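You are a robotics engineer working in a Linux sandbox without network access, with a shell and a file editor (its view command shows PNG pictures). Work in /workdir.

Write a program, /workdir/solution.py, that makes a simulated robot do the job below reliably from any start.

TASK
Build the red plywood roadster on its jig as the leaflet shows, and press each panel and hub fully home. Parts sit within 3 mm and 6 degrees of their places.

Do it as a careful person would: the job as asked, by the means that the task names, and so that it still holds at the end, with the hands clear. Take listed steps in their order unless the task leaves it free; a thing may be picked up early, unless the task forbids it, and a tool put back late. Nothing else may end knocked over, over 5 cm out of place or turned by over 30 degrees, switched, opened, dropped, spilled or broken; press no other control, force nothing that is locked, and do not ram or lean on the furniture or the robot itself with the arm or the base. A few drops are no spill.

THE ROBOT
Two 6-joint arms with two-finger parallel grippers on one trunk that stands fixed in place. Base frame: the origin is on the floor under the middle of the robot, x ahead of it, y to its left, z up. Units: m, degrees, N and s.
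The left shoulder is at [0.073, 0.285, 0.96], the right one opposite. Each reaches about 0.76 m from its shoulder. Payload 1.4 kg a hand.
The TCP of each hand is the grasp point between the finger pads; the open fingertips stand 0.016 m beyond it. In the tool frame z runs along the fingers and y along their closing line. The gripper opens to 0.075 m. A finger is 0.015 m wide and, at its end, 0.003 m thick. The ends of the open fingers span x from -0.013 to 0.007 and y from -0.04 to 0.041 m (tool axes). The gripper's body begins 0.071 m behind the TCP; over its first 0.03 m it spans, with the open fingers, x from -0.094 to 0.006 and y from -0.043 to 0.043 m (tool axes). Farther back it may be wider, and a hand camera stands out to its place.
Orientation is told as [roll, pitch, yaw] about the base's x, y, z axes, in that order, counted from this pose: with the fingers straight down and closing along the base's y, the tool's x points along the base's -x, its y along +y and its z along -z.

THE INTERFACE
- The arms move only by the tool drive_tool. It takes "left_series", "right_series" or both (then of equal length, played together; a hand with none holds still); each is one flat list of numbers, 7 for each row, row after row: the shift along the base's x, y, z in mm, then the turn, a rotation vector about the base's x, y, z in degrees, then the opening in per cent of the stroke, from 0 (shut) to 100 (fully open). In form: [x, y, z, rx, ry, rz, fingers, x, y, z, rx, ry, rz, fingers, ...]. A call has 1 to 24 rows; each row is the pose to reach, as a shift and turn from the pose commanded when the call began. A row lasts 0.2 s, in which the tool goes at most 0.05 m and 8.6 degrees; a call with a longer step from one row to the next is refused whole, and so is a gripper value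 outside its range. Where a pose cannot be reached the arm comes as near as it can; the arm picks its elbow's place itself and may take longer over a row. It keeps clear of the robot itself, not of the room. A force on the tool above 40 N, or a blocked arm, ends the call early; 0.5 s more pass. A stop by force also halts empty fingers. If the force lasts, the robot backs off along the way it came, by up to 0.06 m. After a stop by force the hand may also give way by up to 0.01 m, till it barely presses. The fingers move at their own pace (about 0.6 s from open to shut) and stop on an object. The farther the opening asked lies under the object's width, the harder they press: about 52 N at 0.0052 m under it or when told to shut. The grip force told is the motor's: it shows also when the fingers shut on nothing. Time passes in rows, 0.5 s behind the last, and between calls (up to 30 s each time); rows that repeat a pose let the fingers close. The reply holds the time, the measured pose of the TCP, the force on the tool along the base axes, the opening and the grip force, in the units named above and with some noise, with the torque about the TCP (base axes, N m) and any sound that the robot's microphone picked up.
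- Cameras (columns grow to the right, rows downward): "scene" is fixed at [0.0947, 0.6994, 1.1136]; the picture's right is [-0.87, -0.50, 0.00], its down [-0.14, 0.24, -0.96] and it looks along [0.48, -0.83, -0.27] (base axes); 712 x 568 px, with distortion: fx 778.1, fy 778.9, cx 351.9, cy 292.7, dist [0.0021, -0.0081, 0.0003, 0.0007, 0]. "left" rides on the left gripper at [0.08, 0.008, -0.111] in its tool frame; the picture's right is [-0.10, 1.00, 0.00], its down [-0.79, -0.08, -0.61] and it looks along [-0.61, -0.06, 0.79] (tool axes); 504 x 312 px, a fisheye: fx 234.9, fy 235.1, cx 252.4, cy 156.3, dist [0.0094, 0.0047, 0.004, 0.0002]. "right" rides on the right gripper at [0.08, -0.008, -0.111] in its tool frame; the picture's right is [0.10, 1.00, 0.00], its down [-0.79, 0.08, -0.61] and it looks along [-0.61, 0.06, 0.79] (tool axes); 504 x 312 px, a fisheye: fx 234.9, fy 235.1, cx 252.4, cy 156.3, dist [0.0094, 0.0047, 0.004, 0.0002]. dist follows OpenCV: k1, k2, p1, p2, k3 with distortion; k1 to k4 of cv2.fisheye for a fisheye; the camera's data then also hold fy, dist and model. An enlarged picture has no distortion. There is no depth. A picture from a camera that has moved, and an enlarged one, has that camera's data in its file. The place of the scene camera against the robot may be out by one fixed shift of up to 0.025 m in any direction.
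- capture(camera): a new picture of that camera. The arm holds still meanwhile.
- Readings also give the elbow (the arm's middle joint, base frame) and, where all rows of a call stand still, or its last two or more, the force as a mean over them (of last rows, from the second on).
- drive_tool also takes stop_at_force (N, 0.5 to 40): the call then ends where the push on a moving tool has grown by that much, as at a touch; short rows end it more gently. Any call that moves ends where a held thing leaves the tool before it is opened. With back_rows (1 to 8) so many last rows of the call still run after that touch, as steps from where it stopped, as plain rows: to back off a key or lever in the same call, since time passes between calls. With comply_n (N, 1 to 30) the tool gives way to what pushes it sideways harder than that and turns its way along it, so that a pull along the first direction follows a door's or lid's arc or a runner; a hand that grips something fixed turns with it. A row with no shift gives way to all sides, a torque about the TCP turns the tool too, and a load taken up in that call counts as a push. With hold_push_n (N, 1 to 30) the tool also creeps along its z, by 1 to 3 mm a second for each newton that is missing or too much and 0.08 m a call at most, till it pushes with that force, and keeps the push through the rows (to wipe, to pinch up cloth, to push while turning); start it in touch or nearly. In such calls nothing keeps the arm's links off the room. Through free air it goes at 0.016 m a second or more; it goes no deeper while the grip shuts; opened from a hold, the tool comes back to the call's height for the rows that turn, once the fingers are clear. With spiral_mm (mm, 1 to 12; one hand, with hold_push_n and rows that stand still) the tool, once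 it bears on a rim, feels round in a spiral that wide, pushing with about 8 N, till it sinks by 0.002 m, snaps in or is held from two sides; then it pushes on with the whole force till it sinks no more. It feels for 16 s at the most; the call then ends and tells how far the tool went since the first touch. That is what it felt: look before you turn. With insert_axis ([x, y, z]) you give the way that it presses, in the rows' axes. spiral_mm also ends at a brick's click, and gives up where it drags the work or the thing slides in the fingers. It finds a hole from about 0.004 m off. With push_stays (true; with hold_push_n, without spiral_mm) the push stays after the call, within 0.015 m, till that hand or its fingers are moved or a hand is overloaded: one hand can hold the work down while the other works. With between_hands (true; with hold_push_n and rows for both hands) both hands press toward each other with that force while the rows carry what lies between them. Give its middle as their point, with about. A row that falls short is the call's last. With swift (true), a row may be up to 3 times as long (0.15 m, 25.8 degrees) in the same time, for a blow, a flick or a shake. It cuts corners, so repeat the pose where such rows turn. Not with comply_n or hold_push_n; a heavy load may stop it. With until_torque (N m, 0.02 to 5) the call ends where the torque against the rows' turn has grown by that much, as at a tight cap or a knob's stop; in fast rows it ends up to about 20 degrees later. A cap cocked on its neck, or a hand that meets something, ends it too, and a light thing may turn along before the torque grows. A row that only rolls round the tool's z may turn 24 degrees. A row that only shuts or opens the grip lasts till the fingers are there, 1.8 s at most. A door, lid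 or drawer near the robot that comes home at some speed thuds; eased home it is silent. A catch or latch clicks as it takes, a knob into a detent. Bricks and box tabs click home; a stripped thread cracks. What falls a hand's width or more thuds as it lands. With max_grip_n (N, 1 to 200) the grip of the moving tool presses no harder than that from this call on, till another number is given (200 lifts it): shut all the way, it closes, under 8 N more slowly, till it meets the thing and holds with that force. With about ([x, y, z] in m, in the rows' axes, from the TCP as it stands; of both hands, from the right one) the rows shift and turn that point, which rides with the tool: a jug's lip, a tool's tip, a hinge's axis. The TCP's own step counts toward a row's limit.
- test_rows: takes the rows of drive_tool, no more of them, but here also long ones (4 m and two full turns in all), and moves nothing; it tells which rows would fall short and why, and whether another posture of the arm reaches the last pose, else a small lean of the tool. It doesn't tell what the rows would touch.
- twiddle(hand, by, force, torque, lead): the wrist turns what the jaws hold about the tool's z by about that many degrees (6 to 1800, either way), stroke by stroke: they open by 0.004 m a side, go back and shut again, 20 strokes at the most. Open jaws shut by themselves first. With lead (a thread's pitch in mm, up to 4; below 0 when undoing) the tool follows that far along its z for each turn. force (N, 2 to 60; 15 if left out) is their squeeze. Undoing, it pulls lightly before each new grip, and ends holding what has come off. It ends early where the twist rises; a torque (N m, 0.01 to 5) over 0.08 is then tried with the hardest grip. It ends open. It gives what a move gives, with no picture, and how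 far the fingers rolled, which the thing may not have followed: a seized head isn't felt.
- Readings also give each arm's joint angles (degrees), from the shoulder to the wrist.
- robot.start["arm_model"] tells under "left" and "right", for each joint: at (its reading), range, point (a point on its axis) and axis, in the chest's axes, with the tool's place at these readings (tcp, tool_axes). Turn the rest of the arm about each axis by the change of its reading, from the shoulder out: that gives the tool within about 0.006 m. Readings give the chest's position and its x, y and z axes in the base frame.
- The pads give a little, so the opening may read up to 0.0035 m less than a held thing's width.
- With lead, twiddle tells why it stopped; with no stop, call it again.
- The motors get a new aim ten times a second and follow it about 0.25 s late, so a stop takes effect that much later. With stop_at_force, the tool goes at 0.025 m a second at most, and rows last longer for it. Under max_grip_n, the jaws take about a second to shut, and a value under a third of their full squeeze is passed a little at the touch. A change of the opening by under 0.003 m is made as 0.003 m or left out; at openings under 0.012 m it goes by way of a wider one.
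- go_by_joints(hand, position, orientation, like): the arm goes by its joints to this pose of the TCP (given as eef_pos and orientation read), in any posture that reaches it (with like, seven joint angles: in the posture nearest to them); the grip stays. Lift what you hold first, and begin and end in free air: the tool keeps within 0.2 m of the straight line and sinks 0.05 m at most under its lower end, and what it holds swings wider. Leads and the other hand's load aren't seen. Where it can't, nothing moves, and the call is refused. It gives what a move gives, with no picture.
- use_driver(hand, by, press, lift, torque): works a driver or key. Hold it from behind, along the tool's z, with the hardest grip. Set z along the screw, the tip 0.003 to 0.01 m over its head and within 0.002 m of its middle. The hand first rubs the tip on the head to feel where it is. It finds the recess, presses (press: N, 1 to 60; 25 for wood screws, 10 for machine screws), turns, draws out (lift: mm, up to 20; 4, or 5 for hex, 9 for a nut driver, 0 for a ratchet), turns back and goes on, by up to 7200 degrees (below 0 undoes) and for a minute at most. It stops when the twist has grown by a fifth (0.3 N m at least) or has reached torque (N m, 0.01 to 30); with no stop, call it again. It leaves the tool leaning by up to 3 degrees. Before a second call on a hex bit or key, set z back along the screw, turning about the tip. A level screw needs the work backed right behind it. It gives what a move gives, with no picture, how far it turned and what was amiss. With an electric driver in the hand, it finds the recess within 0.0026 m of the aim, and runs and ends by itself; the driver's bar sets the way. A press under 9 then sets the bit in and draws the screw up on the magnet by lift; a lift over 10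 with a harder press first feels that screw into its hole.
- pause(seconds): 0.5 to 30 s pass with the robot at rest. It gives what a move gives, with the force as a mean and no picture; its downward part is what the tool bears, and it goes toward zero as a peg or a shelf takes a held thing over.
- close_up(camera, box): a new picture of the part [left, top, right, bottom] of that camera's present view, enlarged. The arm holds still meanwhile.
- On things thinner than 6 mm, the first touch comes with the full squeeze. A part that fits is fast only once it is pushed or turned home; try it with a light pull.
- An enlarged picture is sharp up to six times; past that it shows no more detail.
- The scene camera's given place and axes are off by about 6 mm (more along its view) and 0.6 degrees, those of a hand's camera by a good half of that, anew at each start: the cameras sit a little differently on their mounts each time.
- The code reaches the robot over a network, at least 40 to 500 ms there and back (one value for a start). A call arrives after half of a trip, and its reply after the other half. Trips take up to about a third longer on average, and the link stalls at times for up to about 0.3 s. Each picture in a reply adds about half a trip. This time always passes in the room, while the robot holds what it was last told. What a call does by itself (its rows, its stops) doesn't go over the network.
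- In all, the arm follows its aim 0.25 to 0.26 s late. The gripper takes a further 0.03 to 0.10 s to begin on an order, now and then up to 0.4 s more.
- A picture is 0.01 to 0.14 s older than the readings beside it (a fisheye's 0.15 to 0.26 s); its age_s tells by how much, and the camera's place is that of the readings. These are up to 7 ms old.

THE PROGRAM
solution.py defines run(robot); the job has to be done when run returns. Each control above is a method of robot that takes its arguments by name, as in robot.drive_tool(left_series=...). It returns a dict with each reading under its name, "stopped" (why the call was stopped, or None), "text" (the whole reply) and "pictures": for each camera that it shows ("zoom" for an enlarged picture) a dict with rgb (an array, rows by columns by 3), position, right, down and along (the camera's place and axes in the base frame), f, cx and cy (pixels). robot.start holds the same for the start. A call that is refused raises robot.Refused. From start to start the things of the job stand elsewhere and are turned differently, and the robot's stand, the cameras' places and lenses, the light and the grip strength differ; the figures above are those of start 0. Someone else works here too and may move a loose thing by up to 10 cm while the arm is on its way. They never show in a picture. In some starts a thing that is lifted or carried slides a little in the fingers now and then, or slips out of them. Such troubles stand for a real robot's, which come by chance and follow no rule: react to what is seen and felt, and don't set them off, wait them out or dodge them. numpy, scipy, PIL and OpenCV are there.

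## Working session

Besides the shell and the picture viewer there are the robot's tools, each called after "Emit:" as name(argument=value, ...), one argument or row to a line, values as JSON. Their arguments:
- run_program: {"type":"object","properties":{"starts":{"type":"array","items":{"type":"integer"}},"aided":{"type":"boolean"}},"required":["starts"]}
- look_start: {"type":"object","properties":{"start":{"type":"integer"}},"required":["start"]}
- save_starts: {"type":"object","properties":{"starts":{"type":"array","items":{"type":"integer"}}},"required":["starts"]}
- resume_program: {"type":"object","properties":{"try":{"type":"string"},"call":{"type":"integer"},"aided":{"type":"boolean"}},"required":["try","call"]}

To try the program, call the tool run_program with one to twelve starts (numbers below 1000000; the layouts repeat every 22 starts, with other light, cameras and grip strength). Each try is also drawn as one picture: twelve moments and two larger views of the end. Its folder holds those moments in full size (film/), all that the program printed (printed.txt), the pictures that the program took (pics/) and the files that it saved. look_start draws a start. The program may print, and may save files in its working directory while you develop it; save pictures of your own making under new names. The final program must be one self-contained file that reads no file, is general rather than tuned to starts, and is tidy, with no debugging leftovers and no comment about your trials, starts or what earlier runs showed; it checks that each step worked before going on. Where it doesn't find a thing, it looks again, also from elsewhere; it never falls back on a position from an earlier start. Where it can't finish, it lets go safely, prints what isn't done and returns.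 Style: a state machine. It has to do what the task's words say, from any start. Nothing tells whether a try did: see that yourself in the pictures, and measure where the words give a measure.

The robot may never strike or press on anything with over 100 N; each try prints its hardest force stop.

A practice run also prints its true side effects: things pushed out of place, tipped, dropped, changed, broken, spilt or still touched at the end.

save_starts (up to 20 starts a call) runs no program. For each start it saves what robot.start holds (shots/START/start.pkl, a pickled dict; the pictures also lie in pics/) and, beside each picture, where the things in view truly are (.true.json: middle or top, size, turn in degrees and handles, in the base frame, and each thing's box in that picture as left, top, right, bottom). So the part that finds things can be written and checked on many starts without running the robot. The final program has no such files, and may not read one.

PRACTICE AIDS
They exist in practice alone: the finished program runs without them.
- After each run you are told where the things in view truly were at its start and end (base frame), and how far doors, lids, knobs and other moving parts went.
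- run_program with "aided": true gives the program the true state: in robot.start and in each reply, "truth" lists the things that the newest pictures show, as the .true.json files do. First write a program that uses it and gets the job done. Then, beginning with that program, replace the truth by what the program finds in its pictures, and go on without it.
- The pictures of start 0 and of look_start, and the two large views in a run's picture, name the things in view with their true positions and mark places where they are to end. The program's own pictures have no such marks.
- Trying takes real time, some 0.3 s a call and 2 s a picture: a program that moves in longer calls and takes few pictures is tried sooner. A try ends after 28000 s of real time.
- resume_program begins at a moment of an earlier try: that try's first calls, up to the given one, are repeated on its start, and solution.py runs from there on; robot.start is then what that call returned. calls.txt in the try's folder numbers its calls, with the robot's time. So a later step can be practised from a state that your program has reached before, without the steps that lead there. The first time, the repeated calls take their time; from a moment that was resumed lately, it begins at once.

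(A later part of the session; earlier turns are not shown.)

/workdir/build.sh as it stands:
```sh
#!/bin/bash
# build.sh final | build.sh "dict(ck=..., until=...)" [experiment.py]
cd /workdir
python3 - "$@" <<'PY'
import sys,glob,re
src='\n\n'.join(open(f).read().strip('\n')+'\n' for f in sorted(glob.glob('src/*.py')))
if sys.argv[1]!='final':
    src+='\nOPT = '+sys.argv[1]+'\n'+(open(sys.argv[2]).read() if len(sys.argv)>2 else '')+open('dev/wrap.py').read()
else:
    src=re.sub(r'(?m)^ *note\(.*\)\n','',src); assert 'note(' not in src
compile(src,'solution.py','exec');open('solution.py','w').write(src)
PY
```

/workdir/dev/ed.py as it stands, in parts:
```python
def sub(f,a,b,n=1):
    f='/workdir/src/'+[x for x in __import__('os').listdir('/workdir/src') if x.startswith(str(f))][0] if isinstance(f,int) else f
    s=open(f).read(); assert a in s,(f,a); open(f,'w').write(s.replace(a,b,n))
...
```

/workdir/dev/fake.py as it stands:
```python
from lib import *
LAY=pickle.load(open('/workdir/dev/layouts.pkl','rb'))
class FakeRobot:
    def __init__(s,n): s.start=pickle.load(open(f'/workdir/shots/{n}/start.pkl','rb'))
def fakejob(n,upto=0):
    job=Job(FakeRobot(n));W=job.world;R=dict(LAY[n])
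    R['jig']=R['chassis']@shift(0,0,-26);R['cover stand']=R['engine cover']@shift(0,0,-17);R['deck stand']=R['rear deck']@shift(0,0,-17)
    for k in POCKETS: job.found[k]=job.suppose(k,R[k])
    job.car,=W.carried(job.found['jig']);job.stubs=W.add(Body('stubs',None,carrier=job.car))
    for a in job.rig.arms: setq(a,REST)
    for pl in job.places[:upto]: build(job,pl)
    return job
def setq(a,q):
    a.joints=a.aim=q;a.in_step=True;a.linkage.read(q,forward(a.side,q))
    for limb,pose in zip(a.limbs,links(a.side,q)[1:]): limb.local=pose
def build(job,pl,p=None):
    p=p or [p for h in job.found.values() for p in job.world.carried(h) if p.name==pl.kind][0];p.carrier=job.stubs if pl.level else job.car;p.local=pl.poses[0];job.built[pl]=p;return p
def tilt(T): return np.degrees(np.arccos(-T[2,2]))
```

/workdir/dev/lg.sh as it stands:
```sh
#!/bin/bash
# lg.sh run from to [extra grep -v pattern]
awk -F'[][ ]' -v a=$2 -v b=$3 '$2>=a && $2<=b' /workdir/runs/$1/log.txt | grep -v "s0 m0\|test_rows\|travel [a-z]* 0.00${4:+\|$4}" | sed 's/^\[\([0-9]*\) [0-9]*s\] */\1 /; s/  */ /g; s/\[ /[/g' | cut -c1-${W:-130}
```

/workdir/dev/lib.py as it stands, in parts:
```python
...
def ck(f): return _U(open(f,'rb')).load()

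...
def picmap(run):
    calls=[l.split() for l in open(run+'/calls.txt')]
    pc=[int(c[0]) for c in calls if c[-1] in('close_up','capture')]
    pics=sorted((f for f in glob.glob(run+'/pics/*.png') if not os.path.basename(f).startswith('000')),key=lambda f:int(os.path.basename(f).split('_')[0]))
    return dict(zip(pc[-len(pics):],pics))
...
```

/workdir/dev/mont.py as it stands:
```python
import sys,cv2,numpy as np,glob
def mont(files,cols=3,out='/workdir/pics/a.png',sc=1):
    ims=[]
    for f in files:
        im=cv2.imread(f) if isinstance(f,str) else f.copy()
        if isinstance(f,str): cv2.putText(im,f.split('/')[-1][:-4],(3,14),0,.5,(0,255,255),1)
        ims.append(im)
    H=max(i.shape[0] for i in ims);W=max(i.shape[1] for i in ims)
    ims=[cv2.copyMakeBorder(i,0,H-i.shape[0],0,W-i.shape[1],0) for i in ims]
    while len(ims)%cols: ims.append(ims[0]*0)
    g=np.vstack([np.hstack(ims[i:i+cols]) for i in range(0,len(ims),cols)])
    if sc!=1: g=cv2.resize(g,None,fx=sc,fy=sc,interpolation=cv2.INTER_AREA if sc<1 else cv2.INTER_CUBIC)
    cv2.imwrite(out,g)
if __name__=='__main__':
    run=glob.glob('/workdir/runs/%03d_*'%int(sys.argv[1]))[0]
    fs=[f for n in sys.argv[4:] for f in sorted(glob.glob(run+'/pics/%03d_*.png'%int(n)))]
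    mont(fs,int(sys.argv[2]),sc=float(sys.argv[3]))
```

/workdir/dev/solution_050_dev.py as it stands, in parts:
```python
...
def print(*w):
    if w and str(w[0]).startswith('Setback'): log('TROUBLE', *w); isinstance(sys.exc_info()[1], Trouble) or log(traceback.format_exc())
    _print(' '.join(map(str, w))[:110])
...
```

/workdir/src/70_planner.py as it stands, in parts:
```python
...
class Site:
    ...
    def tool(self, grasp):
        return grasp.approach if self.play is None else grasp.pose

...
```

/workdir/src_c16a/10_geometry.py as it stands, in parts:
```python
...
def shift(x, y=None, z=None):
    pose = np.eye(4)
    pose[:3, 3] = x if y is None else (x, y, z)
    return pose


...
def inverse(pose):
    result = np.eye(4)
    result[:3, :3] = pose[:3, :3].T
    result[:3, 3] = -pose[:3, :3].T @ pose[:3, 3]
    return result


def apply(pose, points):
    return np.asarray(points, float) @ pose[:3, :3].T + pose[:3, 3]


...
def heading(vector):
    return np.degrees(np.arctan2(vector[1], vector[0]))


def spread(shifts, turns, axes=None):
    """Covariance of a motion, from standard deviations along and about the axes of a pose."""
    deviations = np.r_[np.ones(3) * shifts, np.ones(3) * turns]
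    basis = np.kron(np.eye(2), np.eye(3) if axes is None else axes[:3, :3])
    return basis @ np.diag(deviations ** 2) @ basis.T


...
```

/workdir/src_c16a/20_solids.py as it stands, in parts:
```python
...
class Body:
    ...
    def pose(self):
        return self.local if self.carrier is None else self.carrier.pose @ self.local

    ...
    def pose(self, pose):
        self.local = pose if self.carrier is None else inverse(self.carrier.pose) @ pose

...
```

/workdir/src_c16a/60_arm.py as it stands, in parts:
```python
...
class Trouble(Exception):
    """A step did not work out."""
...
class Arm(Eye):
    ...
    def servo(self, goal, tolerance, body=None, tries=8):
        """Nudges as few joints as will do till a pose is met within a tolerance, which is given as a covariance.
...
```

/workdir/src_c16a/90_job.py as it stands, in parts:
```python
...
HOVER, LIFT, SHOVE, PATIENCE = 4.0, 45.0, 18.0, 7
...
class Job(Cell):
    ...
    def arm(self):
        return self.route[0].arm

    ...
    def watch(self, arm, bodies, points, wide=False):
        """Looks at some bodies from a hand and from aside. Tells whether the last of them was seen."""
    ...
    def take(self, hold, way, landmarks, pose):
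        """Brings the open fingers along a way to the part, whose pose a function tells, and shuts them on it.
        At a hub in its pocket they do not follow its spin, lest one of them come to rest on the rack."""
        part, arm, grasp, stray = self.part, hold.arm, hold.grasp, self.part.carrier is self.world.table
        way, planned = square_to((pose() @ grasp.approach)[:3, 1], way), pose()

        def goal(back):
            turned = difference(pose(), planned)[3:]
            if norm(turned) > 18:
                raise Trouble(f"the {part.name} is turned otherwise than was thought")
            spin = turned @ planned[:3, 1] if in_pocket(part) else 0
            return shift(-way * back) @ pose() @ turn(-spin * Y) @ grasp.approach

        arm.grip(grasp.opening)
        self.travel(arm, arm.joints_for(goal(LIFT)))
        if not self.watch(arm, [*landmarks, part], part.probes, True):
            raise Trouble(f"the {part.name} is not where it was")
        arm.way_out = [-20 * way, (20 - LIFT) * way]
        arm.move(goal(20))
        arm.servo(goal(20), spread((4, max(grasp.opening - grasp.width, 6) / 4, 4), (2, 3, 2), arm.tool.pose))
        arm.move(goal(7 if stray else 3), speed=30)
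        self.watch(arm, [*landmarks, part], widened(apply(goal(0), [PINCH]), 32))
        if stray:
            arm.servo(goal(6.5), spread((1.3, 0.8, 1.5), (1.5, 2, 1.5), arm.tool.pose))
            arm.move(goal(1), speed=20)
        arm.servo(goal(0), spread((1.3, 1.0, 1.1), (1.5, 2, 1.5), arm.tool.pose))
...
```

```bash
cd /workdir/dev; cat > _t.py <<'E'
from lib import *
for n in (1342,1358,1374,1390,1406):
    job=ck('/workdir/runs/051_start175/ck%04d.pkl'%n)[1]
    a=job.rig.arms[0];print(job.state,apply(inverse(job.part.pose),a.lens.camera.pose[:3,3]) if hasattr(a.lens,'camera') else None,apply(inverse(job.part.pose),apply(a.tool.pose,a.mount[:3,3])),apply(inverse(job.part.pose),a.tool.pose[:3,3]),a.mount[:3,3])
E
OMP_NUM_THREADS=1 python3 _t.py; cat ../src/60_arm.py | sed -n 95,313p
```

```text
carry [ -76.63   -7.45 -165.6 ] [ -79.2    -8.26 -177.2 ] [  1.07  -0.46 -66.54] [  80.19    8.13 -110.69]
carry [ -78.62   -6.59 -166.67] [ -81.15   -7.45 -178.27] [ -1.23   0.75 -67.4 ] [  80.19    8.13 -110.69]
carry [ -77.87   -6.7  -165.13] [ -80.48   -7.6  -176.71] [  0.2    1.01 -66.42] [  80.19    8.13 -110.69]
carry [ -48.79   -6.6  -176.39] [ -49.33   -7.44 -188.25] [ 10.78   0.54 -65.49] [  80.19    8.13 -110.69]
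carry [ -77.22   -6.57 -165.81] [ -79.82   -7.4  -177.4 ] [  0.75   0.44 -66.96] [  80.19    8.13 -110.69]
        self.opening, self.in_step, self.way_out, self.handicap = STROKE, False, [], 0
        self.read(start)

    def read_pose(self, reply):
        pose = shift(np.asarray(reply[self.name + "_eef_pos"]) * 1000)
        pose[:3, :3] = Rotation.from_euler("xyz", reply[self.name + "_orientation"], degrees=True).as_matrix()
        return pose @ DOWN

    def read(self, reply):
        joints = np.delete(reply[self.name + "_joint angles"], 2)
        travel = norm(joints - self.joints)
        if travel > 0.15:
            self.world.loosen(self.play, *PLAY, 0.95 * np.exp(-travel / 30))
        self.joints = joints
        self.linkage.read(joints, self.read_pose(reply))
        self.force = np.asarray(reply.get(self.name + "_mean force", reply[self.name + "_force"]), float)
        self.width = reply[self.name + "_grip_width"] * 1000
        self.hand.spread(self.width)
        for limb, pose in zip(self.limbs, links(self.side, joints + self.linkage.offsets)[1:]):
            limb.local = pose

    @property
    def load(self):
        return [body for body in self.world.carried(self.tool) if body.shape is not None]

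    @property
    def empty(self):
        return self.width < 2

    @property
    def solids(self):
        return self.hand.bodies + self.limbs + self.load

    def joints_for(self, pose, body=None):
        """The joints that bring the tool, or a body that it carries, to a pose."""
        end = inverse(self.stand.pose) @ pose @ inverse((body or self.tool).pose) @ self.linkage.pose
        return backward(self.side, end) - self.linkage.offsets

    def tool_at(self, joints):
        return self.stand.pose @ self.linkage.at(joints) @ self.play.local @ self.tool.local

    def phantom(self, joints, opening, load):
        """The solid parts of the arm and a load, as they would be at some joints."""
        bones = links(self.side, joints + self.linkage.offsets)[1:]
        return (self.ghost.at(self.tool_at(joints), opening)
                + [Body(limb.name, limb.shape, pose) for limb, pose in zip(self.limbs, bones)]
                + [Body(body.name, body.shape, body.local, self.ghost.tool) for body in load])

    def leaning(self, joints, senses):
        """The aim that keeps joints moving each in its sense, or at rest where the sense is 0."""
        return joints + burden(joints) * (self.lags[0] * (senses + 1) + self.lags[1] * (senses - 1)) / 2

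    def rows(self, aims):
        """The series for some aims, with turns that run on past half a circle."""
        origin, rows = forward(self.side, self.aim), [np.zeros(7)]
        for aim in aims:
            step = difference(forward(self.side, aim), origin)
            step[3:] = min(step[3:], step[3:] - 360 * unit(step[3:]), key=lambda way: norm(way - rows[-1][3:6]))
            rows.append(np.r_[step, 100 * self.opening / STROKE])
        return {self.name + "_series": np.ravel(rows[1:]).tolist()}

    def send(self, aims):
        """Plays aims, one a row, with more rows between those that lie far apart."""
        if not self.in_step:
            self.synchronise()
        dense = []
        for start, end in zip([self.aim] + list(aims), aims):
            step = difference(forward(self.side, end), forward(self.side, start))
            count = int(1.1 * max(norm(step[:3]) / ROW_SHIFT, norm(step[3:]) / ROW_TURN)) + 1
            dense += list(np.linspace(start, end, count + 1)[1:])
        for first in range(0, len(dense), ROWS):
            batch = dense[first:first + ROWS]
            reply = self.rig.call("drive_tool", **self.rows(batch))
            self.aim = batch[-1]
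            if reply["stopped"] or "out of reach" in reply["text"]:
                for arm in self.rig.arms:
                    arm.aim, arm.in_step = arm.joints, False
                raise Trouble(f"the {self.name} arm stopped: {reply['stopped'] or reply['text'].splitlines()[0]}")
        for arm in self.rig.arms:
            if arm.load and arm.empty:
                raise Trouble(f"the {arm.load[0].name} has slipped out of the fingers")

    def can_aim(self, aims):
        """Whether the robot would accept some aims, which it does not where they lie in its own body."""
        if not self.in_step:
            self.synchronise()
        rows = self.rows([aims[index] for index in np.linspace(0, len(aims) - 1, min(len(aims), ROWS), dtype=int)])
        return "every row is in reach" in self.rig.call("test_rows", **rows)["text"]

    def synchronise(self):
        """Makes the aim known again, at the start and after a call that was cut short.
        Where the robot refuses that, the aim stays a guess till the arm has moved on."""
        pose = forward(self.side, self.joints)
        angles = Rotation.from_matrix((pose @ DOWN)[:3, :3]).as_euler("xyz", degrees=True)
        self.aim = self.joints
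        with contextlib.suppress(Trouble):
            self.rig.call("go_by_joints", hand=self.name, position=(pose[:3, 3] / 1000).tolist(),
                          orientation=angles.tolist(), like=np.insert(self.joints, 2, 0).tolist())
            self.in_step = True

    def grip(self, opening):
        self.opening = float(np.clip(opening, 0, STROKE))
        self.send([self.aim] * 4)

    def glide(self, path):
        """Follows a path of joints, one a row, leading each joint by its lag."""
        path = np.vstack([self.joints, path])
        moving = np.ptp(path, axis=0) > 0.25
        path = np.where(moving, path, self.joints)
        senses = np.clip(np.diff(path, axis=0) / 0.02, -1, 1)
        aims = [self.leaning(path[0], 0.8 * senses[0])] + list(self.leaning(path[1:], senses))
        self.send(aims + [aims[-1]] * 3 + [self.leaning(path[-1], 0)] * 2)
        learnt = np.flatnonzero((np.abs(senses[-1]) == 1) & (np.ptp(path, axis=0) > 1))
        rows = (senses[-1, learnt] < 0).astype(int)
        missing = ((path[-1] - self.joints) * senses[-1])[learnt]
        self.lags[rows, learnt] = np.clip(self.lags[rows, learnt] + 0.3 * np.clip(missing, -0.6, 0.6), 0, 3.2)

    def path(self, poses, body):
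        """The joints that take the tool, or a body that it carries, through some poses."""
        path = self.joints_for(np.array([(body or self.tool).pose, *poses]), body)
        if slack(path[1:]).min() < -3:
            raise Trouble(f"the {self.name} arm cannot reach that far")
        return path[1:] - path[0] + self.joints

    def move(self, goal, body=None, speed=60):
        """Takes the tool, or a body that it carries, along a straight line to a pose."""
        self.glide(self.path(line((body or self.tool).pose, goal, speed), body))

    def withdraw(self, offset, speed=60):
        """Shifts the tool by an offset, or by as much of it as is within reach."""
        poses = line(self.tool.pose, shift(offset) @ self.tool.pose, speed)
        poses = list(itertools.takewhile(lambda pose: slack(self.joints_for(pose)) > -2, poses))
        if poses:
            self.glide(self.path(poses, None))

    def leave(self):
        """Goes back into free air by the way that was noted on coming."""
        while self.way_out:
            offset = self.way_out.pop(0)
            self.withdraw(offset, 25 + norm(offset))

    def bearing(self, poses, force, body=None, smooth=False):
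        """The aims that follow poses while the fingertips push with a force. To be smooth, the shoulder and the elbow
        stay at rest, and the other joints keep to the poses as well as they can."""
        steps, rates = self.path(poses, body) - self.joints, self.linkage.effect(apply(self.tool.pose, PINCH))
        onward = np.linalg.solve(rates, np.r_[unit(force), 0, 0, 0])
        if smooth:
            effects = LEVEL_SCALE @ self.linkage.effect((body or self.tool).pose[:3, 3])
            instead = np.linalg.pinv(effects * SMOOTH) @ effects
            steps, onward = steps @ instead.T, instead @ onward
        senses = np.clip((np.diff(np.vstack([steps[:1], steps]), axis=0) + 0.2 * onward) / 0.01, -1, 1)
        return list(self.leaning(self.joints + steps, senses) + np.degrees(force @ rates[:3]) / STIFFNESS)

    def relax(self):
        """Takes the load off the joints where they stand."""
        for _ in range(2):
            self.send(np.linspace(self.aim, self.leaning(self.joints, 0), 3)[[1, 2, 2]])

    def nudge(self, steps):
        """Moves some joints a little, by a short pulse beyond their thresholds."""
        start, senses, columns = self.joints, np.sign(steps), np.arange(6)
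        rows, rest = (senses < 0).astype(int), self.leaning(start + steps, 0)
        thresholds = self.thresholds[rows, columns]
        pulse = np.where(senses, start + senses * burden(start) * thresholds + steps / PULSE_GAIN, rest)
        self.send([pulse, pulse, rest, rest])
        missing = (start + steps - self.joints) * senses
        missing += 0.08 * (np.abs(self.joints - start) < 0.05) * np.abs(senses)
        self.thresholds[rows, columns] = np.clip(thresholds + 0.5 * missing, 0, self.lags.max(0) + 1)

    def servo(self, goal, tolerance, body=None, tries=8):
        """Nudges as few joints as will do till a pose is met within a tolerance, which is given as a covariance.
        Tells how many nudges it made."""
        body, scale = body or self.tool, whitening(tolerance)
        for attempt in range(tries + 1):
            error = scale @ difference(goal, body.pose)
            if norm(error) < 1 or attempt == tries:
                return attempt
            effects, options = scale @ self.linkage.effect(body.pose[:3, 3]), []
            for chosen in map(np.array, itertools.product((False, True), repeat=6)):
                if chosen.any():
                    matrix, steps = effects[:, chosen], np.zeros(6)
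                    steps[chosen] = np.linalg.solve(matrix.T @ matrix + 0.02 * np.eye(chosen.sum()), matrix.T @ error)
                    noise = np.sum((matrix * (PULSE_NOISE + 0.1 * np.abs(steps))[chosen]) ** 2)
                    options.append((norm(error - effects @ steps) ** 2 + 0.25 * np.log1p(2 * noise), steps))
            steps = min(options, key=lambda option: option[0])[1]
            if np.abs(steps).max() > 1.5:
                self.glide(np.linspace(self.joints, self.joints + steps, 2 + int(np.abs(steps).max() / 2))[1:])
            else:
                self.nudge(steps)

    def view(self, points=None):
        picture = self.picture(points)
        self.world.loosen(self.play, *PLAY, 0.99)
        self.linkage.read(self.joints, camera_pose(picture) @ inverse(self.mount))
        return View(picture, self.camera)


class Rig:
    """The robot with its two arms."""

    def __init__(self, robot, world):
        self.robot, self.world, self.snapped = robot, world, False
        self.arms = [Arm(self, name) for name in SIDES]
        camera = Body("camera", None, camera_pose(robot.start["pictures"]["scene"]))
        self.overseer = Eye(self, "scene", world.add(camera, 14, 0.6))

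    def other(self, arm):
        return self.arms[arm is self.arms[0]]

    def call(self, control, **arguments):
        try:
            reply = getattr(self.robot, control)(**arguments)
        except self.robot.Refused as refusal:
            raise Trouble(f"{control} was refused: {refusal}") from None
        self.snapped |= "snap" in reply["text"]
        if "time" in reply:
            for arm in self.arms:
                arm.read(reply)
        return reply
```

```bash
cd /workdir/dev; cat > _e.py <<'E'
from ed import *
sub(90,'''        if not self.watch(arm, [*landmarks, part], part.probes, True):
            raise Trouble(f"the {part.name} is not where it was")
''','''        seen = self.watch(arm, [*landmarks, part], part.probes, True)
        if seen is None:
            arm.servo(goal(LIFT) @ shift(arm.mount[1, 3] * Y), spread(2, 2, arm.tool.pose))
            seen = self.watch(arm, [*landmarks, part], part.probes)
        if not seen:
            raise Trouble(f"the {part.name} is not where it was")
''')
sub(90,'''        At a hub in its pocket they do not follow its spin, lest one of them come to rest on the rack."""''','''        A part that shows only its edge is looked at again from a little aside. At a hub in its pocket the fingers
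        do not follow its spin, lest one of them come to rest on the rack."""''')
E
python3 _e.py; sed -i 's/spread(2, 2, arm.tool.pose))/spread(2, 2))/' ../src/90_job.py; grep -n -A8 '^def spread' ../src/*.py; cat wrap.py | head -80
```

```text
../src/10_geometry.py:88:def spread(shifts, turns, axes=None):
../src/10_geometry.py-89-    """Covariance of a motion, from standard deviations along and about the axes of a pose."""
../src/10_geometry.py-90-    deviations = np.r_[np.ones(3) * shifts, np.ones(3) * turns]
../src/10_geometry.py-91-    basis = np.kron(np.eye(2), np.eye(3) if axes is None else axes[:3, :3])
../src/10_geometry.py-92-    return basis @ np.diag(deviations ** 2) @ basis.T
../src/10_geometry.py-93-
../src/10_geometry.py-94-
../src/10_geometry.py-95-def whitening(covariance):
../src/10_geometry.py-96-    """The matrix that measures a motion in standard deviations."""


# ================================================================ development wrapper
import pickle, sys, types, os, time, traceback, json
np.set_printoptions(precision=2, suppress=True, linewidth=200)
_m = types.ModuleType('solmod'); sys.modules['solmod'] = _m
for _k, _v in list(globals().items()):
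    if isinstance(_v, type) and _v.__module__ == Body.__module__ and _v.__module__ != 'builtins' or _k in ('Body','Shape'):
        setattr(_m, _k, _v)
_CLS = {k: v for k, v in globals().items() if isinstance(v, type) and getattr(v, '__module__', 0) == Body.__module__ and not k.startswith('_')}
class _Proxy:
    def __init__(s, r, n): s.r, s.n, s.start, s.Refused, s.t = r, n, r.start, r.Refused, 0
    def __getattr__(s, name):
        def f(**k):
            r = getattr(s.r, name)(**k); s.n += 1; s.t = r.get('time', s.t); s.last = r
            extra = [l for l in r['text'].splitlines() if not l.startswith(('time', 'left_', 'right_', 'chest', 'taken')) and 'f, cx and cy' not in l and 'joints allow' not in l and not l.startswith('stops so')]
            if (extra or r['stopped']) and extra != ['every row is in reach']: log('!!', name, r['stopped'], extra)
            return r
        return f
class _P(pickle.Pickler):
    def persistent_id(s, o):
        if isinstance(o, _Proxy): return ('robot',)
        if isinstance(o, type) and _CLS.get(o.__name__) is o: return ('cls', o.__name__)
        if isinstance(o, np.ndarray) and o.ndim == 3 and o.size > 100000 and not OPT.get('dump'): return ('none',)
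        if isinstance(o, Shape):
            for k, v in SHAPES.items():
                if v is o: return ('shape', k)
class _U(pickle.Unpickler):
    def persistent_load(s, p):
        return None if p[0] == 'none' else _R if p[0] == 'robot' else SHAPES[p[1]] if p[0] == 'shape' else _CLS[p[1]]
_LOG = open('log.txt', 'w'); _T0 = time.time(); _DATA = []
def log(*w):
    _LOG.write('[%d %.0fs] ' % (_R.n, time.time() - _T0) + ' '.join(('%.2f' % x) if isinstance(x, float) else str(x) for x in w) + '\n'); _LOG.flush()
def _overlay(view, scene, bodies, im, col):
    o = view.camera.pose[:3, 3]; sc = im.shape[1] / view.size[0]
    pts = np.vstack([apply(b.pose, b.shape.points[::2]) for b in bodies]); px = view.project(pts); k = view.shows(px, 0)
    pts, px = pts[k], px[k]; k = cast(scene, o, unit(pts - o))[0] > norm(pts - o) - .4
    for u, v in px[k]: cv2.circle(im, (int(((u + .5) * sc - .5) * 16), int(((v + .5) * sc - .5) * 16)), 10, col, -1, cv2.LINE_AA, 4)
_vinit = View.__init__
def _vi(s, picture, camera):
    _vinit(s, picture, camera); s.n = _R.n
View.__init__ = _vi
_rec = Cell.recognise
def _recognise(s, views, anchor, bodies=None, *a, **k):
    before = inverse(views[0].camera.pose) @ anchor.pose; t = time.time()
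    if OPT.get('dump'): _P(open('m%04d_%s.pkl' % (_R.n, anchor.name[:5].replace(' ', '')), 'wb')).dump((s.world, views, anchor, bodies))
    fit = _rec(s, views, anchor, bodies, *a, **k)
    d = np.zeros(6); sd = d
    if fit.doubt is not None:
        ab = shift(fit.pivot); d = difference(fit.camera.pose @ fit.seen @ inverse(before) @ inverse(fit.camera.pose) @ ab, ab); sd = np.sqrt(np.diag(fit.doubt))
    log('  see', anchor.name, 'F' if views[0].bend is not None else 'S' if views[0].camera.carrier is None else 'Z', 'q%.2f s%.0f m%.0f' % (fit.quality, fit.support, fit.surprise), '' if fit.good else 'BAD', d.round(1))
    arm = ([a for a in s.rig.arms if a.camera is views[0].camera] + [None])[0]
    if fit.good and arm: _DATA.append((_R.n, arm.name, anchor.name, arm.joints.copy(), arm.linkage.reading.copy(), inverse(arm.linkage.reading) @ arm.tool.pose, fit.seen, arm.camera.local.copy()))
    for v in views:
        if not hasattr(v, 'im'): v.im = cv2.resize(np.clip(v.rgb[:, :, ::-1], 0, 255).astype('u1'), None, fx=1.6 if v.bend is not None else 1, fy=1.6 if v.bend is not None else 1, interpolation=cv2.INTER_CUBIC)
        _overlay(v, s.world.scene, bodies or [anchor], v.im, (255, 0, 255) if not fit.good else (0, 255, 255) if anchor.carrier is None else (0, 255, 0))
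        cv2.imwrite('v%04d.jpg' % v.n, v.im)
    return fit
Cell.recognise = _recognise
_servo = Arm.servo
def _sv(s, goal, tol, body=None, *a, **k):
    n = _R.n; e0 = difference(goal, (body or s.tool).pose); r = _servo(s, goal, tol, body, *a, **k)
    log('  servo', s.name[0], e0.round(1), '->', difference(goal, (body or s.tool).pose).round(1), 'n', _R.n - n); return r
Arm.servo = _sv
_send = Arm.send
def _sd(s, aims, **k):
    q0 = s.joints; _send(s, aims, **k); _DATA.append((_R.n, s.name, 'send', q0, np.array(aims), s.joints, s.force))
Arm.send = _sd
def note(*w): log(*w)
_print = print
def print(*w):
    if w and str(w[0]).startswith('Setback'): log('TROUBLE', *w); isinstance(sys.exc_info()[1], Trouble) or log(traceback.format_exc())
    _print(' '.join(map(str, w))[:110])
def save(s): _P(open('ck%04d.pkl' % _R.n, 'wb')).dump((_R.n, s)); log('STATE', s.state, s.place.name if getattr(s, 'place', None) else '', 't=%.0f' % _R.t)
_run = run
def run(robot):
    global _R
    _R = _Proxy(robot, 0); job = None
    try:
        if OPT.get('ck'):
```

```bash
cd /workdir; W=120 dev/lg.sh 051_start172 1486 1537 | grep -vE 'servo|chassis' | cut -c1-110 | head -40; W=150 dev/lg.sh 051_start166 550 578 | grep -vE 'servo|rack|stand F|jig' | cut -c1-150 | head -30;  ./build.sh "dict(until='s.place.name==\"rear right wheel\"', ck='/workdir/runs/051_start172/ck0855.pkl', set=dict(state='choose', place=None, shoved=[]))"; sed -n 80,110p dev/wrap.py
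```

```text
1490 see hub S q0.37 s8 m1 BAD [0.1 -0.2 -0.1 0.4 -0. 0.3]
1490 see hub Z q0.53 s73 m0 [-0.1 -0.1 0.1 -0. 0. 0.1]
1494 STATE insert rear left hub t=2072
1497 see hub S q0.43 s5 m0 BAD [-0. -0. 0.1 0. 0. 0. ]
1497 see hub Z q0.16 s43 m3 BAD [0. -0.5 -0.1 0.4 -0. 0.3]
1497 see hub Z q0.36 s47 m7 BAD [-3.3 -1. 5.5 6.9 0.4 3.5]
1497 see hub S q0.55 s5 m0 BAD [-0.6 -0.7 1.1 0.4 -0. 0.6]
1497 TROUBLE Setback in insert: the rear left hub is out of sight
1497 STATE recover rear left hub t=2074
1500 see hub S q0.49 s13 m0 [-0. 0.1 0. 0.5 -0. 0.3]
1500 see hub Z q0.47 s71 m1 [-0. -0.1 0. -0.6 0.1 -0.3]
1503 see hub S q0.12 s11 m0 BAD [0. -0. -0. 0. -0. 0.]
1503 see hub Z q0.52 s72 m0 [-0.1 -0. 0.2 0. 0. 0.1]
1504 STATE carry rear left hub t=2086
1506 see hub S q0.77 s60 m0 [0.1 0.3 -0.8 0.1 0.3 0. ]
1506 see hub Z q0.73 s85 m1 [-0.5 -0.3 0.8 0. -0.1 -0. ]
1506 spin 0 0.89 0.89
1506 held off plan by [0.28 -0.17 0.76 -0.11 0.87 0.05]
1506 ['left', 'left'] 11.80
1506 STATE offer rear left hub t=2086
1511 see hub F q0.51 s38 m0 [0.1 -0.1 -0.1 0.1 -0. 0.2]
1511 see hub S q0.66 s85 m0 [0.2 0.1 -0.4 -0.1 0.1 -0.3]
1511 see hub Z q0.66 s87 m1 [0. 0.1 -0. -0. 0. 0.1]
1514 see hub S q0.28 s8 m0 BAD [0. -0. 0. 0. 0. 0.]
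1514 see hub Z q0.51 s72 m0 [-0.1 -0. 0.2 -0.1 0. 0.1]
1517 see hub S q0.48 s7 m0 BAD [0.1 -0.1 -0.1 0.1 -0. 0.1]
1517 see hub Z q0.46 s73 m0 [-0.1 -0. 0.1 -0.1 0.1 -0. ]
1517 STATE insert rear left hub t=2097
1520 see hub S q0.49 s5 m0 BAD [-0. -0. 0.1 0. 0. 0. ]
1520 see hub Z q0.22 s46 m0 BAD [-0. 0. -0. 0.2 -0. 0. ]
1520 see hub Z q0.74 s18 m4 [-0. -5.9 0.2 0.8 -0. 0.3]
1520 gate 8.50 [0.1 -0.3 0.5 0.5 -0.3 1.6] [-0.54 1.01 0.11]
1523 gate end [-0.2 -4.7 0.5 0.1 -0.9 2.1] [1.04 2.4 -0.69]
1523 STATE press rear left hub t=2103
1525 == push 14 False [0.8 -6.5 -1.9 0.2 -1.1 2.5] 24.40
1527 !! drive_tool None ['heard: snap']
1527 == push 20 True [1.4 -9. -2.9 0.1 -1.1 2.5] 24.40
1527 STATE let_go rear left hub t=2110
1534 STATE check rear left hub t=2121
1537 see hub Z q0.81 s8 m0 BAD [0. -0. -0. -0. -0. -0.]
550 see deck stand S q0.86 s369 m0 [-0. 0. -0. 0. -0. 0.]
550 see deck stand Z q0.80 s452 m1 [-0. -0.9 -0.2 -0.1 -0. -0. ]
550 see rear deck S q0.86 s377 m0 [-0. 0. 0. 0. 0. 0.]
550 see rear deck Z q0.80 s452 m0 [0. -0. 0. -0. -0. -0.]
557 == width 54.90 56 [0.19 -0.4 -0.11 0.23 -0.05 0.11]
558 !! drive_tool stopped in row 7 (right hand): the held thing left the tool; the commanded pose is now the measured one ['stopped in row 7 (right ha
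558 TROUBLE Setback in pick: the right arm stopped: stopped in row 7 (right hand): the held thing left the tool; the commanded pose is now the measure
558 STATE recover rear deck t=707
561 STATE search rear deck t=712
576 see rear deck Z q0.75 s228 m21 [4.3 1. -14. -0.6 -0.3 -1. ]
576 see rear deck Z q0.84 s231 m1 [0.8 0.3 -1.2 0.1 -0.1 0.1]
576 see rear deck S q0.86 s580 m11 [0.6 -0.5 -1.5 0.3 -0.3 0. ]
576 see rear deck Z q0.89 s234 m2 [0.1 0.1 0. -0. 0. -0. ]
576 see rear deck Z q0.84 s225 m0 [-0. 0. 0. -0. 0. 0.]
576 see rear deck S q0.87 s581 m0 [0. 0. -0. 0. -0. 0.]
576 confirm 0.85 1040 [604.25 -328.49 757.45] [-0. 0. 1.]
576 STATE choose rear deck t=730
576 == rear deck 8.70 ['right', 'right']
576 STATE pick rear deck t=730
        if OPT.get('ck'):
            n, job = _U(open(OPT['ck'], 'rb')).load(); _R.n = n
            for a in job.rig.arms: a.lens.camera = a.camera; vars(a).setdefault('handicap', 0)
            vars(job).setdefault('shoved', []); vars(job).setdefault('inspected', [])
            for k, (p, q) in enumerate(zip(job.places, leaflet())): vars(p).update(vars(q)); p.behind = job.places[k - 4] if k > 12 else None
            vars(job).setdefault('stumble', None)
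            for a in job.rig.arms:
                if len(a.limbs) == 2: a.limbs.insert(0, job.world.add(Body('upper arm', SHAPES['upper arm'], links(a.side, a.joints)[1])))
            for k, v in OPT.get('set', {}).items(): setattr(job, k, v)
        else: job = Job(_R)
        step = Job.step
        def st(s):
            save(s)
            if OPT.get('until') and eval(OPT['until']): raise SystemExit
            step(s)
        Job.step = st
        if 'experiment' in globals(): experiment(job)
        else: job.run()
    except SystemExit: pass
    except Exception: log(traceback.format_exc()); print(traceback.format_exc().splitlines()[-1][:200])
    if job: _P(open('ck%04d_end.pkl' % _R.n, 'wb')).dump((_R.n, job))
    pickle.dump(_DATA, open('data.pkl', 'wb')); log('END'); print('calls', _R.n, 'real %.0f' % (time.time() - _T0), 'sim', _R.t)
```

```bash
cd /workdir/dev; python3 - <<'E'
from lib import *
r='/workdir/runs/051_start172';pm=picmap(r)
mont([pm[1490],r+'/v1490.jpg',pm[1497],r+'/v1497.jpg',pm[1520],r+'/v1520.jpg'],6,'/tmp/m.png',0.62)
E
```

```text
(no output)
```

View /tmp/m.png

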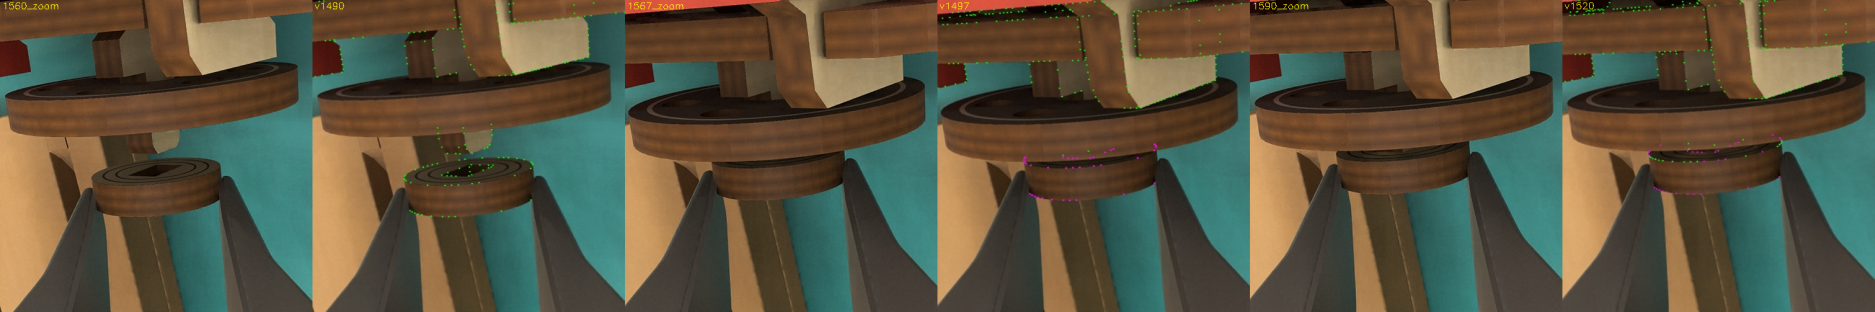

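Emit:
resume_program(
  try="051_start172",
  call=855,
)

```text
start 172: the program ran to its end; ended at 1109 s after 0 calls; force stops 0; side effects: none; picture: runs/052_start172/film.png
truly, at the start (base frame, m): black road wheel middle [0.485, -0.211, 0.775], turned -82.0 degrees; black road wheel middle [0.497, -0.3, 0.775], turned -82.0 degrees; black road wheel middle [0.526, -0.205, 0.775], turned -82.0 degrees; black road wheel middle [0.539, -0.294, 0.775], turned -82.0 degrees; red body side middle [0.621, 0.192, 0.767], turned 178.0 degrees; red body side middle [0.663, 0.19, 0.767], turned 178.0 degrees; black radiator middle [0.469, 0.359, 0.775], turned -92.0 degrees; red tailboard middle [0.466, 0.259, 0.775], turned -92.0 degrees; pale cross wall middle [0.507, 0.358, 0.775], turned -92.0 degrees; pale cross wall middle [0.504, 0.258, 0.775], turned -92.0 degrees; big windscreen middle [0.55, 0.306, 0.791], turned -92.0 degrees; striped engine cover middle [0.636, -0.135, 0.757], turned -68.0 degrees; red rear deck middle [0.757, -0.286, 0.757], turned -98.0 degrees; pale hub middle [0.437, -0.172, 0.76], turned 98.0 degrees; pale hub middle [0.445, -0.231, 0.76], turned 98.0 degrees; pale hub middle [0.453, -0.291, 0.76], turned 98.0 degrees
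truly, at the end (base frame, m): black road wheel middle [0.485, -0.211, 0.775], turned -82.0 degrees; black road wheel middle [0.497, -0.3, 0.775], turned -82.0 degrees; black road wheel middle [0.526, -0.205, 0.775], turned -82.0 degrees; black road wheel middle [0.539, -0.294, 0.775], turned -82.0 degrees; red body side middle [0.566, -0.033, 0.786], turned -89.0 degrees; red body side middle [0.565, 0.033, 0.786], turned -89.0 degrees; black radiator middle [0.455, -0.001, 0.789], turned -89.0 degrees; red tailboard middle [0.661, 0.002, 0.789], turned -89.0 degrees; pale cross wall middle [0.604, 0.001, 0.789], turned -89.0 degrees; pale cross wall middle [0.522, 0.0, 0.789], turned -89.0 degrees; big windscreen middle [0.55, 0.0, 0.805], turned -89.0 degrees; striped engine cover middle [0.489, -0.001, 0.813], turned -89.0 degrees; red rear deck middle [0.634, 0.001, 0.813], turned -89.0 degrees; pale hub middle [0.437, -0.172, 0.76], turned 98.0 degrees; pale hub middle [0.445, -0.231, 0.76], turned 98.0 degrees; pale hub middle [0.453, -0.291, 0.76], turned 98.0 degrees
AttributeError: 'NoneType' object has no attribute 'name'
calls 855 real 895 sim 0
```

```bash
cd /workdir; ./build.sh "dict(until='s.place and s.place.name==\"rear right wheel\"', ck='/workdir/runs/051_start172/ck0855.pkl', set=dict(state='choose', place=None, shoved=[]))"
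```

```text
(no output)
```

Emit:
resume_program(
  try="051_start172",
  call=855,
)

```text
start 172: the program ran to its end; ended at 1264 s after 97 calls; force stops 0; side effects: none; picture: runs/053_start172/film.png
truly, at the start (base frame, m): black road wheel middle [0.485, -0.211, 0.775], turned -82.0 degrees; black road wheel middle [0.497, -0.3, 0.775], turned -82.0 degrees; black road wheel middle [0.526, -0.205, 0.775], turned -82.0 degrees; black road wheel middle [0.539, -0.294, 0.775], turned -82.0 degrees; red body side middle [0.621, 0.192, 0.767], turned 178.0 degrees; red body side middle [0.663, 0.19, 0.767], turned 178.0 degrees; black radiator middle [0.469, 0.359, 0.775], turned -92.0 degrees; red tailboard middle [0.466, 0.259, 0.775], turned -92.0 degrees; pale cross wall middle [0.507, 0.358, 0.775], turned -92.0 degrees; pale cross wall middle [0.504, 0.258, 0.775], turned -92.0 degrees; big windscreen middle [0.55, 0.306, 0.791], turned -92.0 degrees; striped engine cover middle [0.636, -0.135, 0.757], turned -68.0 degrees; red rear deck middle [0.757, -0.286, 0.757], turned -98.0 degrees; pale hub middle [0.437, -0.172, 0.76], turned 98.0 degrees; pale hub middle [0.445, -0.231, 0.76], turned 98.0 degrees; pale hub middle [0.453, -0.291, 0.76], turned 98.0 degrees
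truly, at the end (base frame, m): black road wheel middle [0.63, 0.046, 0.774], turned -5.0 degrees; black road wheel middle [0.496, -0.3, 0.775], turned -82.0 degrees; black road wheel middle [0.525, -0.205, 0.775], turned -82.0 degrees; black road wheel middle [0.538, -0.294, 0.775], turned -82.0 degrees; red body side middle [0.564, -0.033, 0.786], turned -91.0 degrees; red body side middle [0.566, 0.033, 0.786], turned -91.0 degrees; black radiator middle [0.455, 0.002, 0.789], turned -91.0 degrees; red tailboard middle [0.661, -0.003, 0.789], turned -91.0 degrees; pale cross wall middle [0.604, -0.001, 0.789], turned -91.0 degrees; pale cross wall middle [0.522, 0.001, 0.789], turned -91.0 degrees; big windscreen middle [0.55, 0.0, 0.805], turned -91.0 degrees; striped engine cover middle [0.489, 0.002, 0.813], turned -92.0 degrees; red rear deck middle [0.634, -0.002, 0.813], turned -91.0 degrees; pale hub middle [0.436, -0.172, 0.76], turned 98.0 degrees; pale hub middle [0.444, -0.232, 0.76], turned 98.0 degrees; pale hub middle [0.453, -0.291, 0.76], turned 98.0 degrees
calls 952 real 178 sim 1263.3
```

```bash
cd /workdir; W=120 dev/lg.sh 053_start172 855 960 | grep -E 'STATE|shove|rack|gate|final' | cut -c1-110 | head -30; cd dev; python3 - <<'E'
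from lib import *
for f in sorted(glob.glob('/workdir/runs/053_start172/ck*')):
    j=ck(f)[1];b=j.found['side rack'];print(f[-10:],j.state,b.pose[:3,3],round(heading(b.pose[:3,0]),1))
E
cd ..; ./build.sh "dict(until='s.state==\"carry\"', ck='/workdir/runs/051_start175/ck1331.pkl')"
```

```text
855 STATE choose t=0
855 STATE make_room rear left wheel t=0
855 == shove side rack left 9.23
861 see side rack F q0.97 s156 m1 [0. -0.9 0.3 0.1 -0. 0.1]
861 see side rack Z q0.00 s0 m4 BAD [0. 0. 0. 0. 0. 0.]
869 see side rack F q0.98 s155 m3 [1.9 -8.9 0. 0. -0. -0.5]
869 see side rack S q0.00 s0 m1 BAD [0. 0. 0. 0. 0. 0.]
869 see side rack Z q0.00 s0 m1 BAD [0. 0. 0. 0. 0. 0.]
869 STATE choose rear left wheel t=1134
869 STATE make_room rear left wheel t=1134
869 == shove side rack left 7.61
875 see side rack F q0.98 s128 m0 [-0.1 0.1 0.1 0. -0. -0. ]
875 see side rack S q0.00 s0 m1 BAD [0. 0. 0. 0. 0. 0.]
875 see side rack Z q0.00 s0 m3 BAD [0. 0. 0. 0. 0. 0.]
885 see side rack F q0.98 s157 m2 [2.2 -8.1 0.1 0. -0. -0.6]
885 see side rack Z q0.00 s0 m2 BAD [0. 0. 0. 0. 0. 0.]
885 STATE choose rear left wheel t=1161
885 STATE pick rear left wheel t=1161
896 see wheel rack F q0.81 s259 m2 [0.7 -0.1 0.9 -0.2 0. -0.2]
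896 see wheel rack S q0.94 s1094 m2 [-0.1 0.1 0. 0. 0. 0. ]
896 see wheel rack Z q0.79 s441 m2 [0.1 0.2 0.2 -0.1 0.1 0. ]
902 see wheel rack S q0.94 s967 m0 [0. -0. -0. -0. -0. -0.]
902 see wheel rack Z q0.80 s427 m1 [-0.3 -0.1 0.6 -0.1 0. -0.1]
907 STATE carry rear left wheel t=1208
909 STATE offer rear left wheel t=1208
932 STATE insert rear left wheel t=1241
935 gate 15.30 [0.4 13.6 -1. -1.1 -0.7 -0.4] [0.25 0.34 -0.49]
940 gate 15.30 [-0.6 0.8 0.2 -6.6 -1.2 0.3] [-3.6 1.7 -1.3]
943 gate end [0. 1.2 0.2 -8.6 0.2 -2.6] [-0.6 1.06 -0.45]
943 STATE let_go rear left wheel t=1254
ck0855.pkl make_room [635.36 186.62 739.66] -2.1
ck0869.pkl make_room [636.93 194.76 739.68] -2.5
ck0885.pkl pick [638.74 204.55 739.68] -3.2
ck0907.pkl carry [638.85 204.41 739.69] -3.2
ck0909.pkl offer [638.85 204.44 739.68] -3.2
ck0932.pkl insert [638.9  204.55 739.69] -3.2
ck0943.pkl let_go [639.02 204.32 739.69] -3.2
ck0949.pkl check [639.03 204.32 739.69] -3.2
ck0952.pkl pick [638.97 204.42 739.7 ] -3.2
52_end.pkl pick [638.97 204.42 739.7 ] -3.2
```

Emit:
resume_program(
  try="051_start175",
  call=1331,
)

```text
start 175: the program ran to its end; ended at 1822 s after 26 calls; force stops 0; side effects: big hub is still touched; picture: runs/054_start175/film.png
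truly, at the start (base frame, m): black road wheel middle [0.418, -0.245, 0.775], turned -93.0 degrees; black road wheel middle [0.414, -0.335, 0.775], turned -93.0 degrees; black road wheel middle [0.46, -0.247, 0.775], turned -93.0 degrees; black road wheel middle [0.456, -0.337, 0.775], turned -93.0 degrees; red body side middle [0.623, 0.27, 0.767], turned -174.0 degrees; red body side middle [0.665, 0.275, 0.767], turned -174.0 degrees; black radiator middle [0.4, 0.305, 0.775], turned -103.0 degrees; red tailboard middle [0.378, 0.208, 0.775], turned -103.0 degrees; pale cross wall middle [0.437, 0.297, 0.775], turned -103.0 degrees; pale cross wall middle [0.415, 0.2, 0.775], turned -103.0 degrees; big windscreen middle [0.47, 0.239, 0.791], turned -103.0 degrees; striped engine cover middle [0.547, -0.215, 0.757], turned -75.0 degrees; red rear deck middle [0.556, -0.346, 0.757], turned -110.0 degrees; pale hub middle [0.378, -0.198, 0.76], turned 87.0 degrees; pale hub middle [0.375, -0.258, 0.76], turned 87.0 degrees; pale hub middle [0.373, -0.318, 0.76], turned 87.0 degrees
truly, at the end (base frame, m): black road wheel middle [0.577, 0.049, 0.773], turned 2.0 degrees; black road wheel middle [0.58, -0.045, 0.773], turned -178.0 degrees; black road wheel middle [0.436, 0.044, 0.773], turned -178.0 degrees; black road wheel middle [0.439, -0.05, 0.773], turned -178.0 degrees; red body side middle [0.514, 0.033, 0.786], turned -88.0 degrees; red body side middle [0.516, -0.033, 0.786], turned -88.0 degrees; black radiator middle [0.405, -0.004, 0.789], turned -88.0 degrees; red tailboard middle [0.611, 0.004, 0.789], turned -88.0 degrees; pale cross wall middle [0.554, 0.002, 0.789], turned -88.0 degrees; pale cross wall middle [0.472, -0.001, 0.789], turned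 -88.0 degrees; big windscreen middle [0.5, 0.0, 0.805], turned -88.0 degrees; striped engine cover middle [0.439, -0.003, 0.813], turned -88.0 degrees; red rear deck middle [0.584, 0.003, 0.813], turned -88.0 degrees; pale hub middle [0.58, -0.052, 0.774], turned -178.0 degrees; pale hub middle [0.444, -0.061, 0.942], turned -63.0 degrees; car chassis middle [0.503, 0.0, 0.777], turned -88.0 degrees
calls 1357 real 1489 sim 1822.2
```

```bash
cd /workdir; W=120 dev/lg.sh 054_start175 1331 1400 | cut -c1-110 | head -30
```

```text
1331 STATE hand_over front right hub t=0
1335 see hub Z q0.88 s29 m0 [0. -0.3 0.4 -0.1 -0.4 -0.1]
1344 servo l [7.1 3. 4.4 -0.1 -0.1 -0.1] -> [0.8 -1.1 1.2 0. -0.3 0.3] n 2
1346 see hub Z q0.95 s34 m1 [0.3 0.8 -1.4 0.4 0.3 0.2]
1347 servo l [0.2 0.6 -1.7 0.2 0.3 -0.1] -> [0.2 0.6 -1.7 0.2 0.3 -0.1] n 0
1350 see hub Z q0.89 s17 m0 [-0.1 0.2 0.1 0.1 -0. 0. ]
1351 servo l [0.9 -2.3 -1.1 0.3 0.1 0.3] -> [0.2 -0.4 0.8 -0.5 -0.4 -0.2] n 1
1352 == width 5.10 6 [0.24 0.73 -0.62 0.46 0.35 0.23]
1357 STATE carry front right hub t=1822
1357 END
```

```bash
cd /workdir/dev; (OMP_NUM_THREADS=1 PERT=1 python3 sim.py 8 12 15 18 > /tmp/s1.txt 2>&1 &  OMP_NUM_THREADS=1 PERT=2 python3 sim.py 5 9 14 18 > /tmp/s2.txt 2>&1; wait); grep -hE 'layout|shove|Setback|built|Not done|Error' /tmp/s1.txt /tmp/s2.txt | cut -c1-130; cd ..; ./build.sh final; awk 'length>120' solution.py | wc -l; python3 -m pyflakes solution.py 2>&1 | head; grep -nE '#' solution.py | cut -c1-130 | head -40
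```

```text
layout 8 [ 508. -100.]
    rear left wheel make_room | == shove side rack left 7.724826083218524
    front right wheel make_room | == shove wheel rack right 6.455487300550338
The roadster is built.
layout 12 [508.   1.]
    rear left wheel make_room | == shove side rack left 6.626637662548918
The roadster is built.
layout 15 [508. 100.]
    front left wheel make_room | == shove panel rack left 6.247785396254589
The roadster is built.
layout 18 [558.  -1.]
    rear left wheel make_room | == shove side rack left 8.713395010435441
The roadster is built.
layout 5 [508. -99.]
    rear left wheel make_room | == shove side rack left 8.132126083276145
    front right wheel make_room | == shove wheel rack right 6.365091287936943
The roadster is built.
layout 9 [509.  99.]
    rear right wheel make_room | == shove cover stand right 10.427764461213625
The roadster is built.
layout 14 [508.  48.]
    front right wheel make_room | == shove wheel rack right 6.2928344376760545
The roadster is built.
layout 18 [558.  -1.]
    rear left wheel make_room | == shove side rack left 8.712401700856379
The roadster is built.
0
python3.13: No module named pyflakes
16:# ---------------------------------------------------------------------------------------------------------- geometry
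100:# ------------------------------------------------------------------------------------------------------------ solids
348:# ------------------------------------------------------------------------------------------- the kit and the workplace
349:# The car's frame has x from nose to tail and its origin in the middle of the floor's top face. A part's own frame is
350:# parallel to it when the part is in place.
494:# ------------------------------------------------------------------------------------------------------------ vision
702:# ------------------------------------------------------------------------------------------------------------ search
922:# ------------------------------------------------------------------------------------------------------------- world
1023:# -------------------------------------------------------------------------------------------------------- kinematics
1106:# --------------------------------------------------------------------------------------------------------------- arm
1421:# ----------------------------------------------------------------------------------------------------------- planner
1823:# -------------------------------------------------------------------------------------------------------------- cell
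2073:# --------------------------------------------------------------------------------------------------------------- job
2105:    # What is known of the part in hand
2156:    # Looking
2182:    # Handling
2322:    # The states
```

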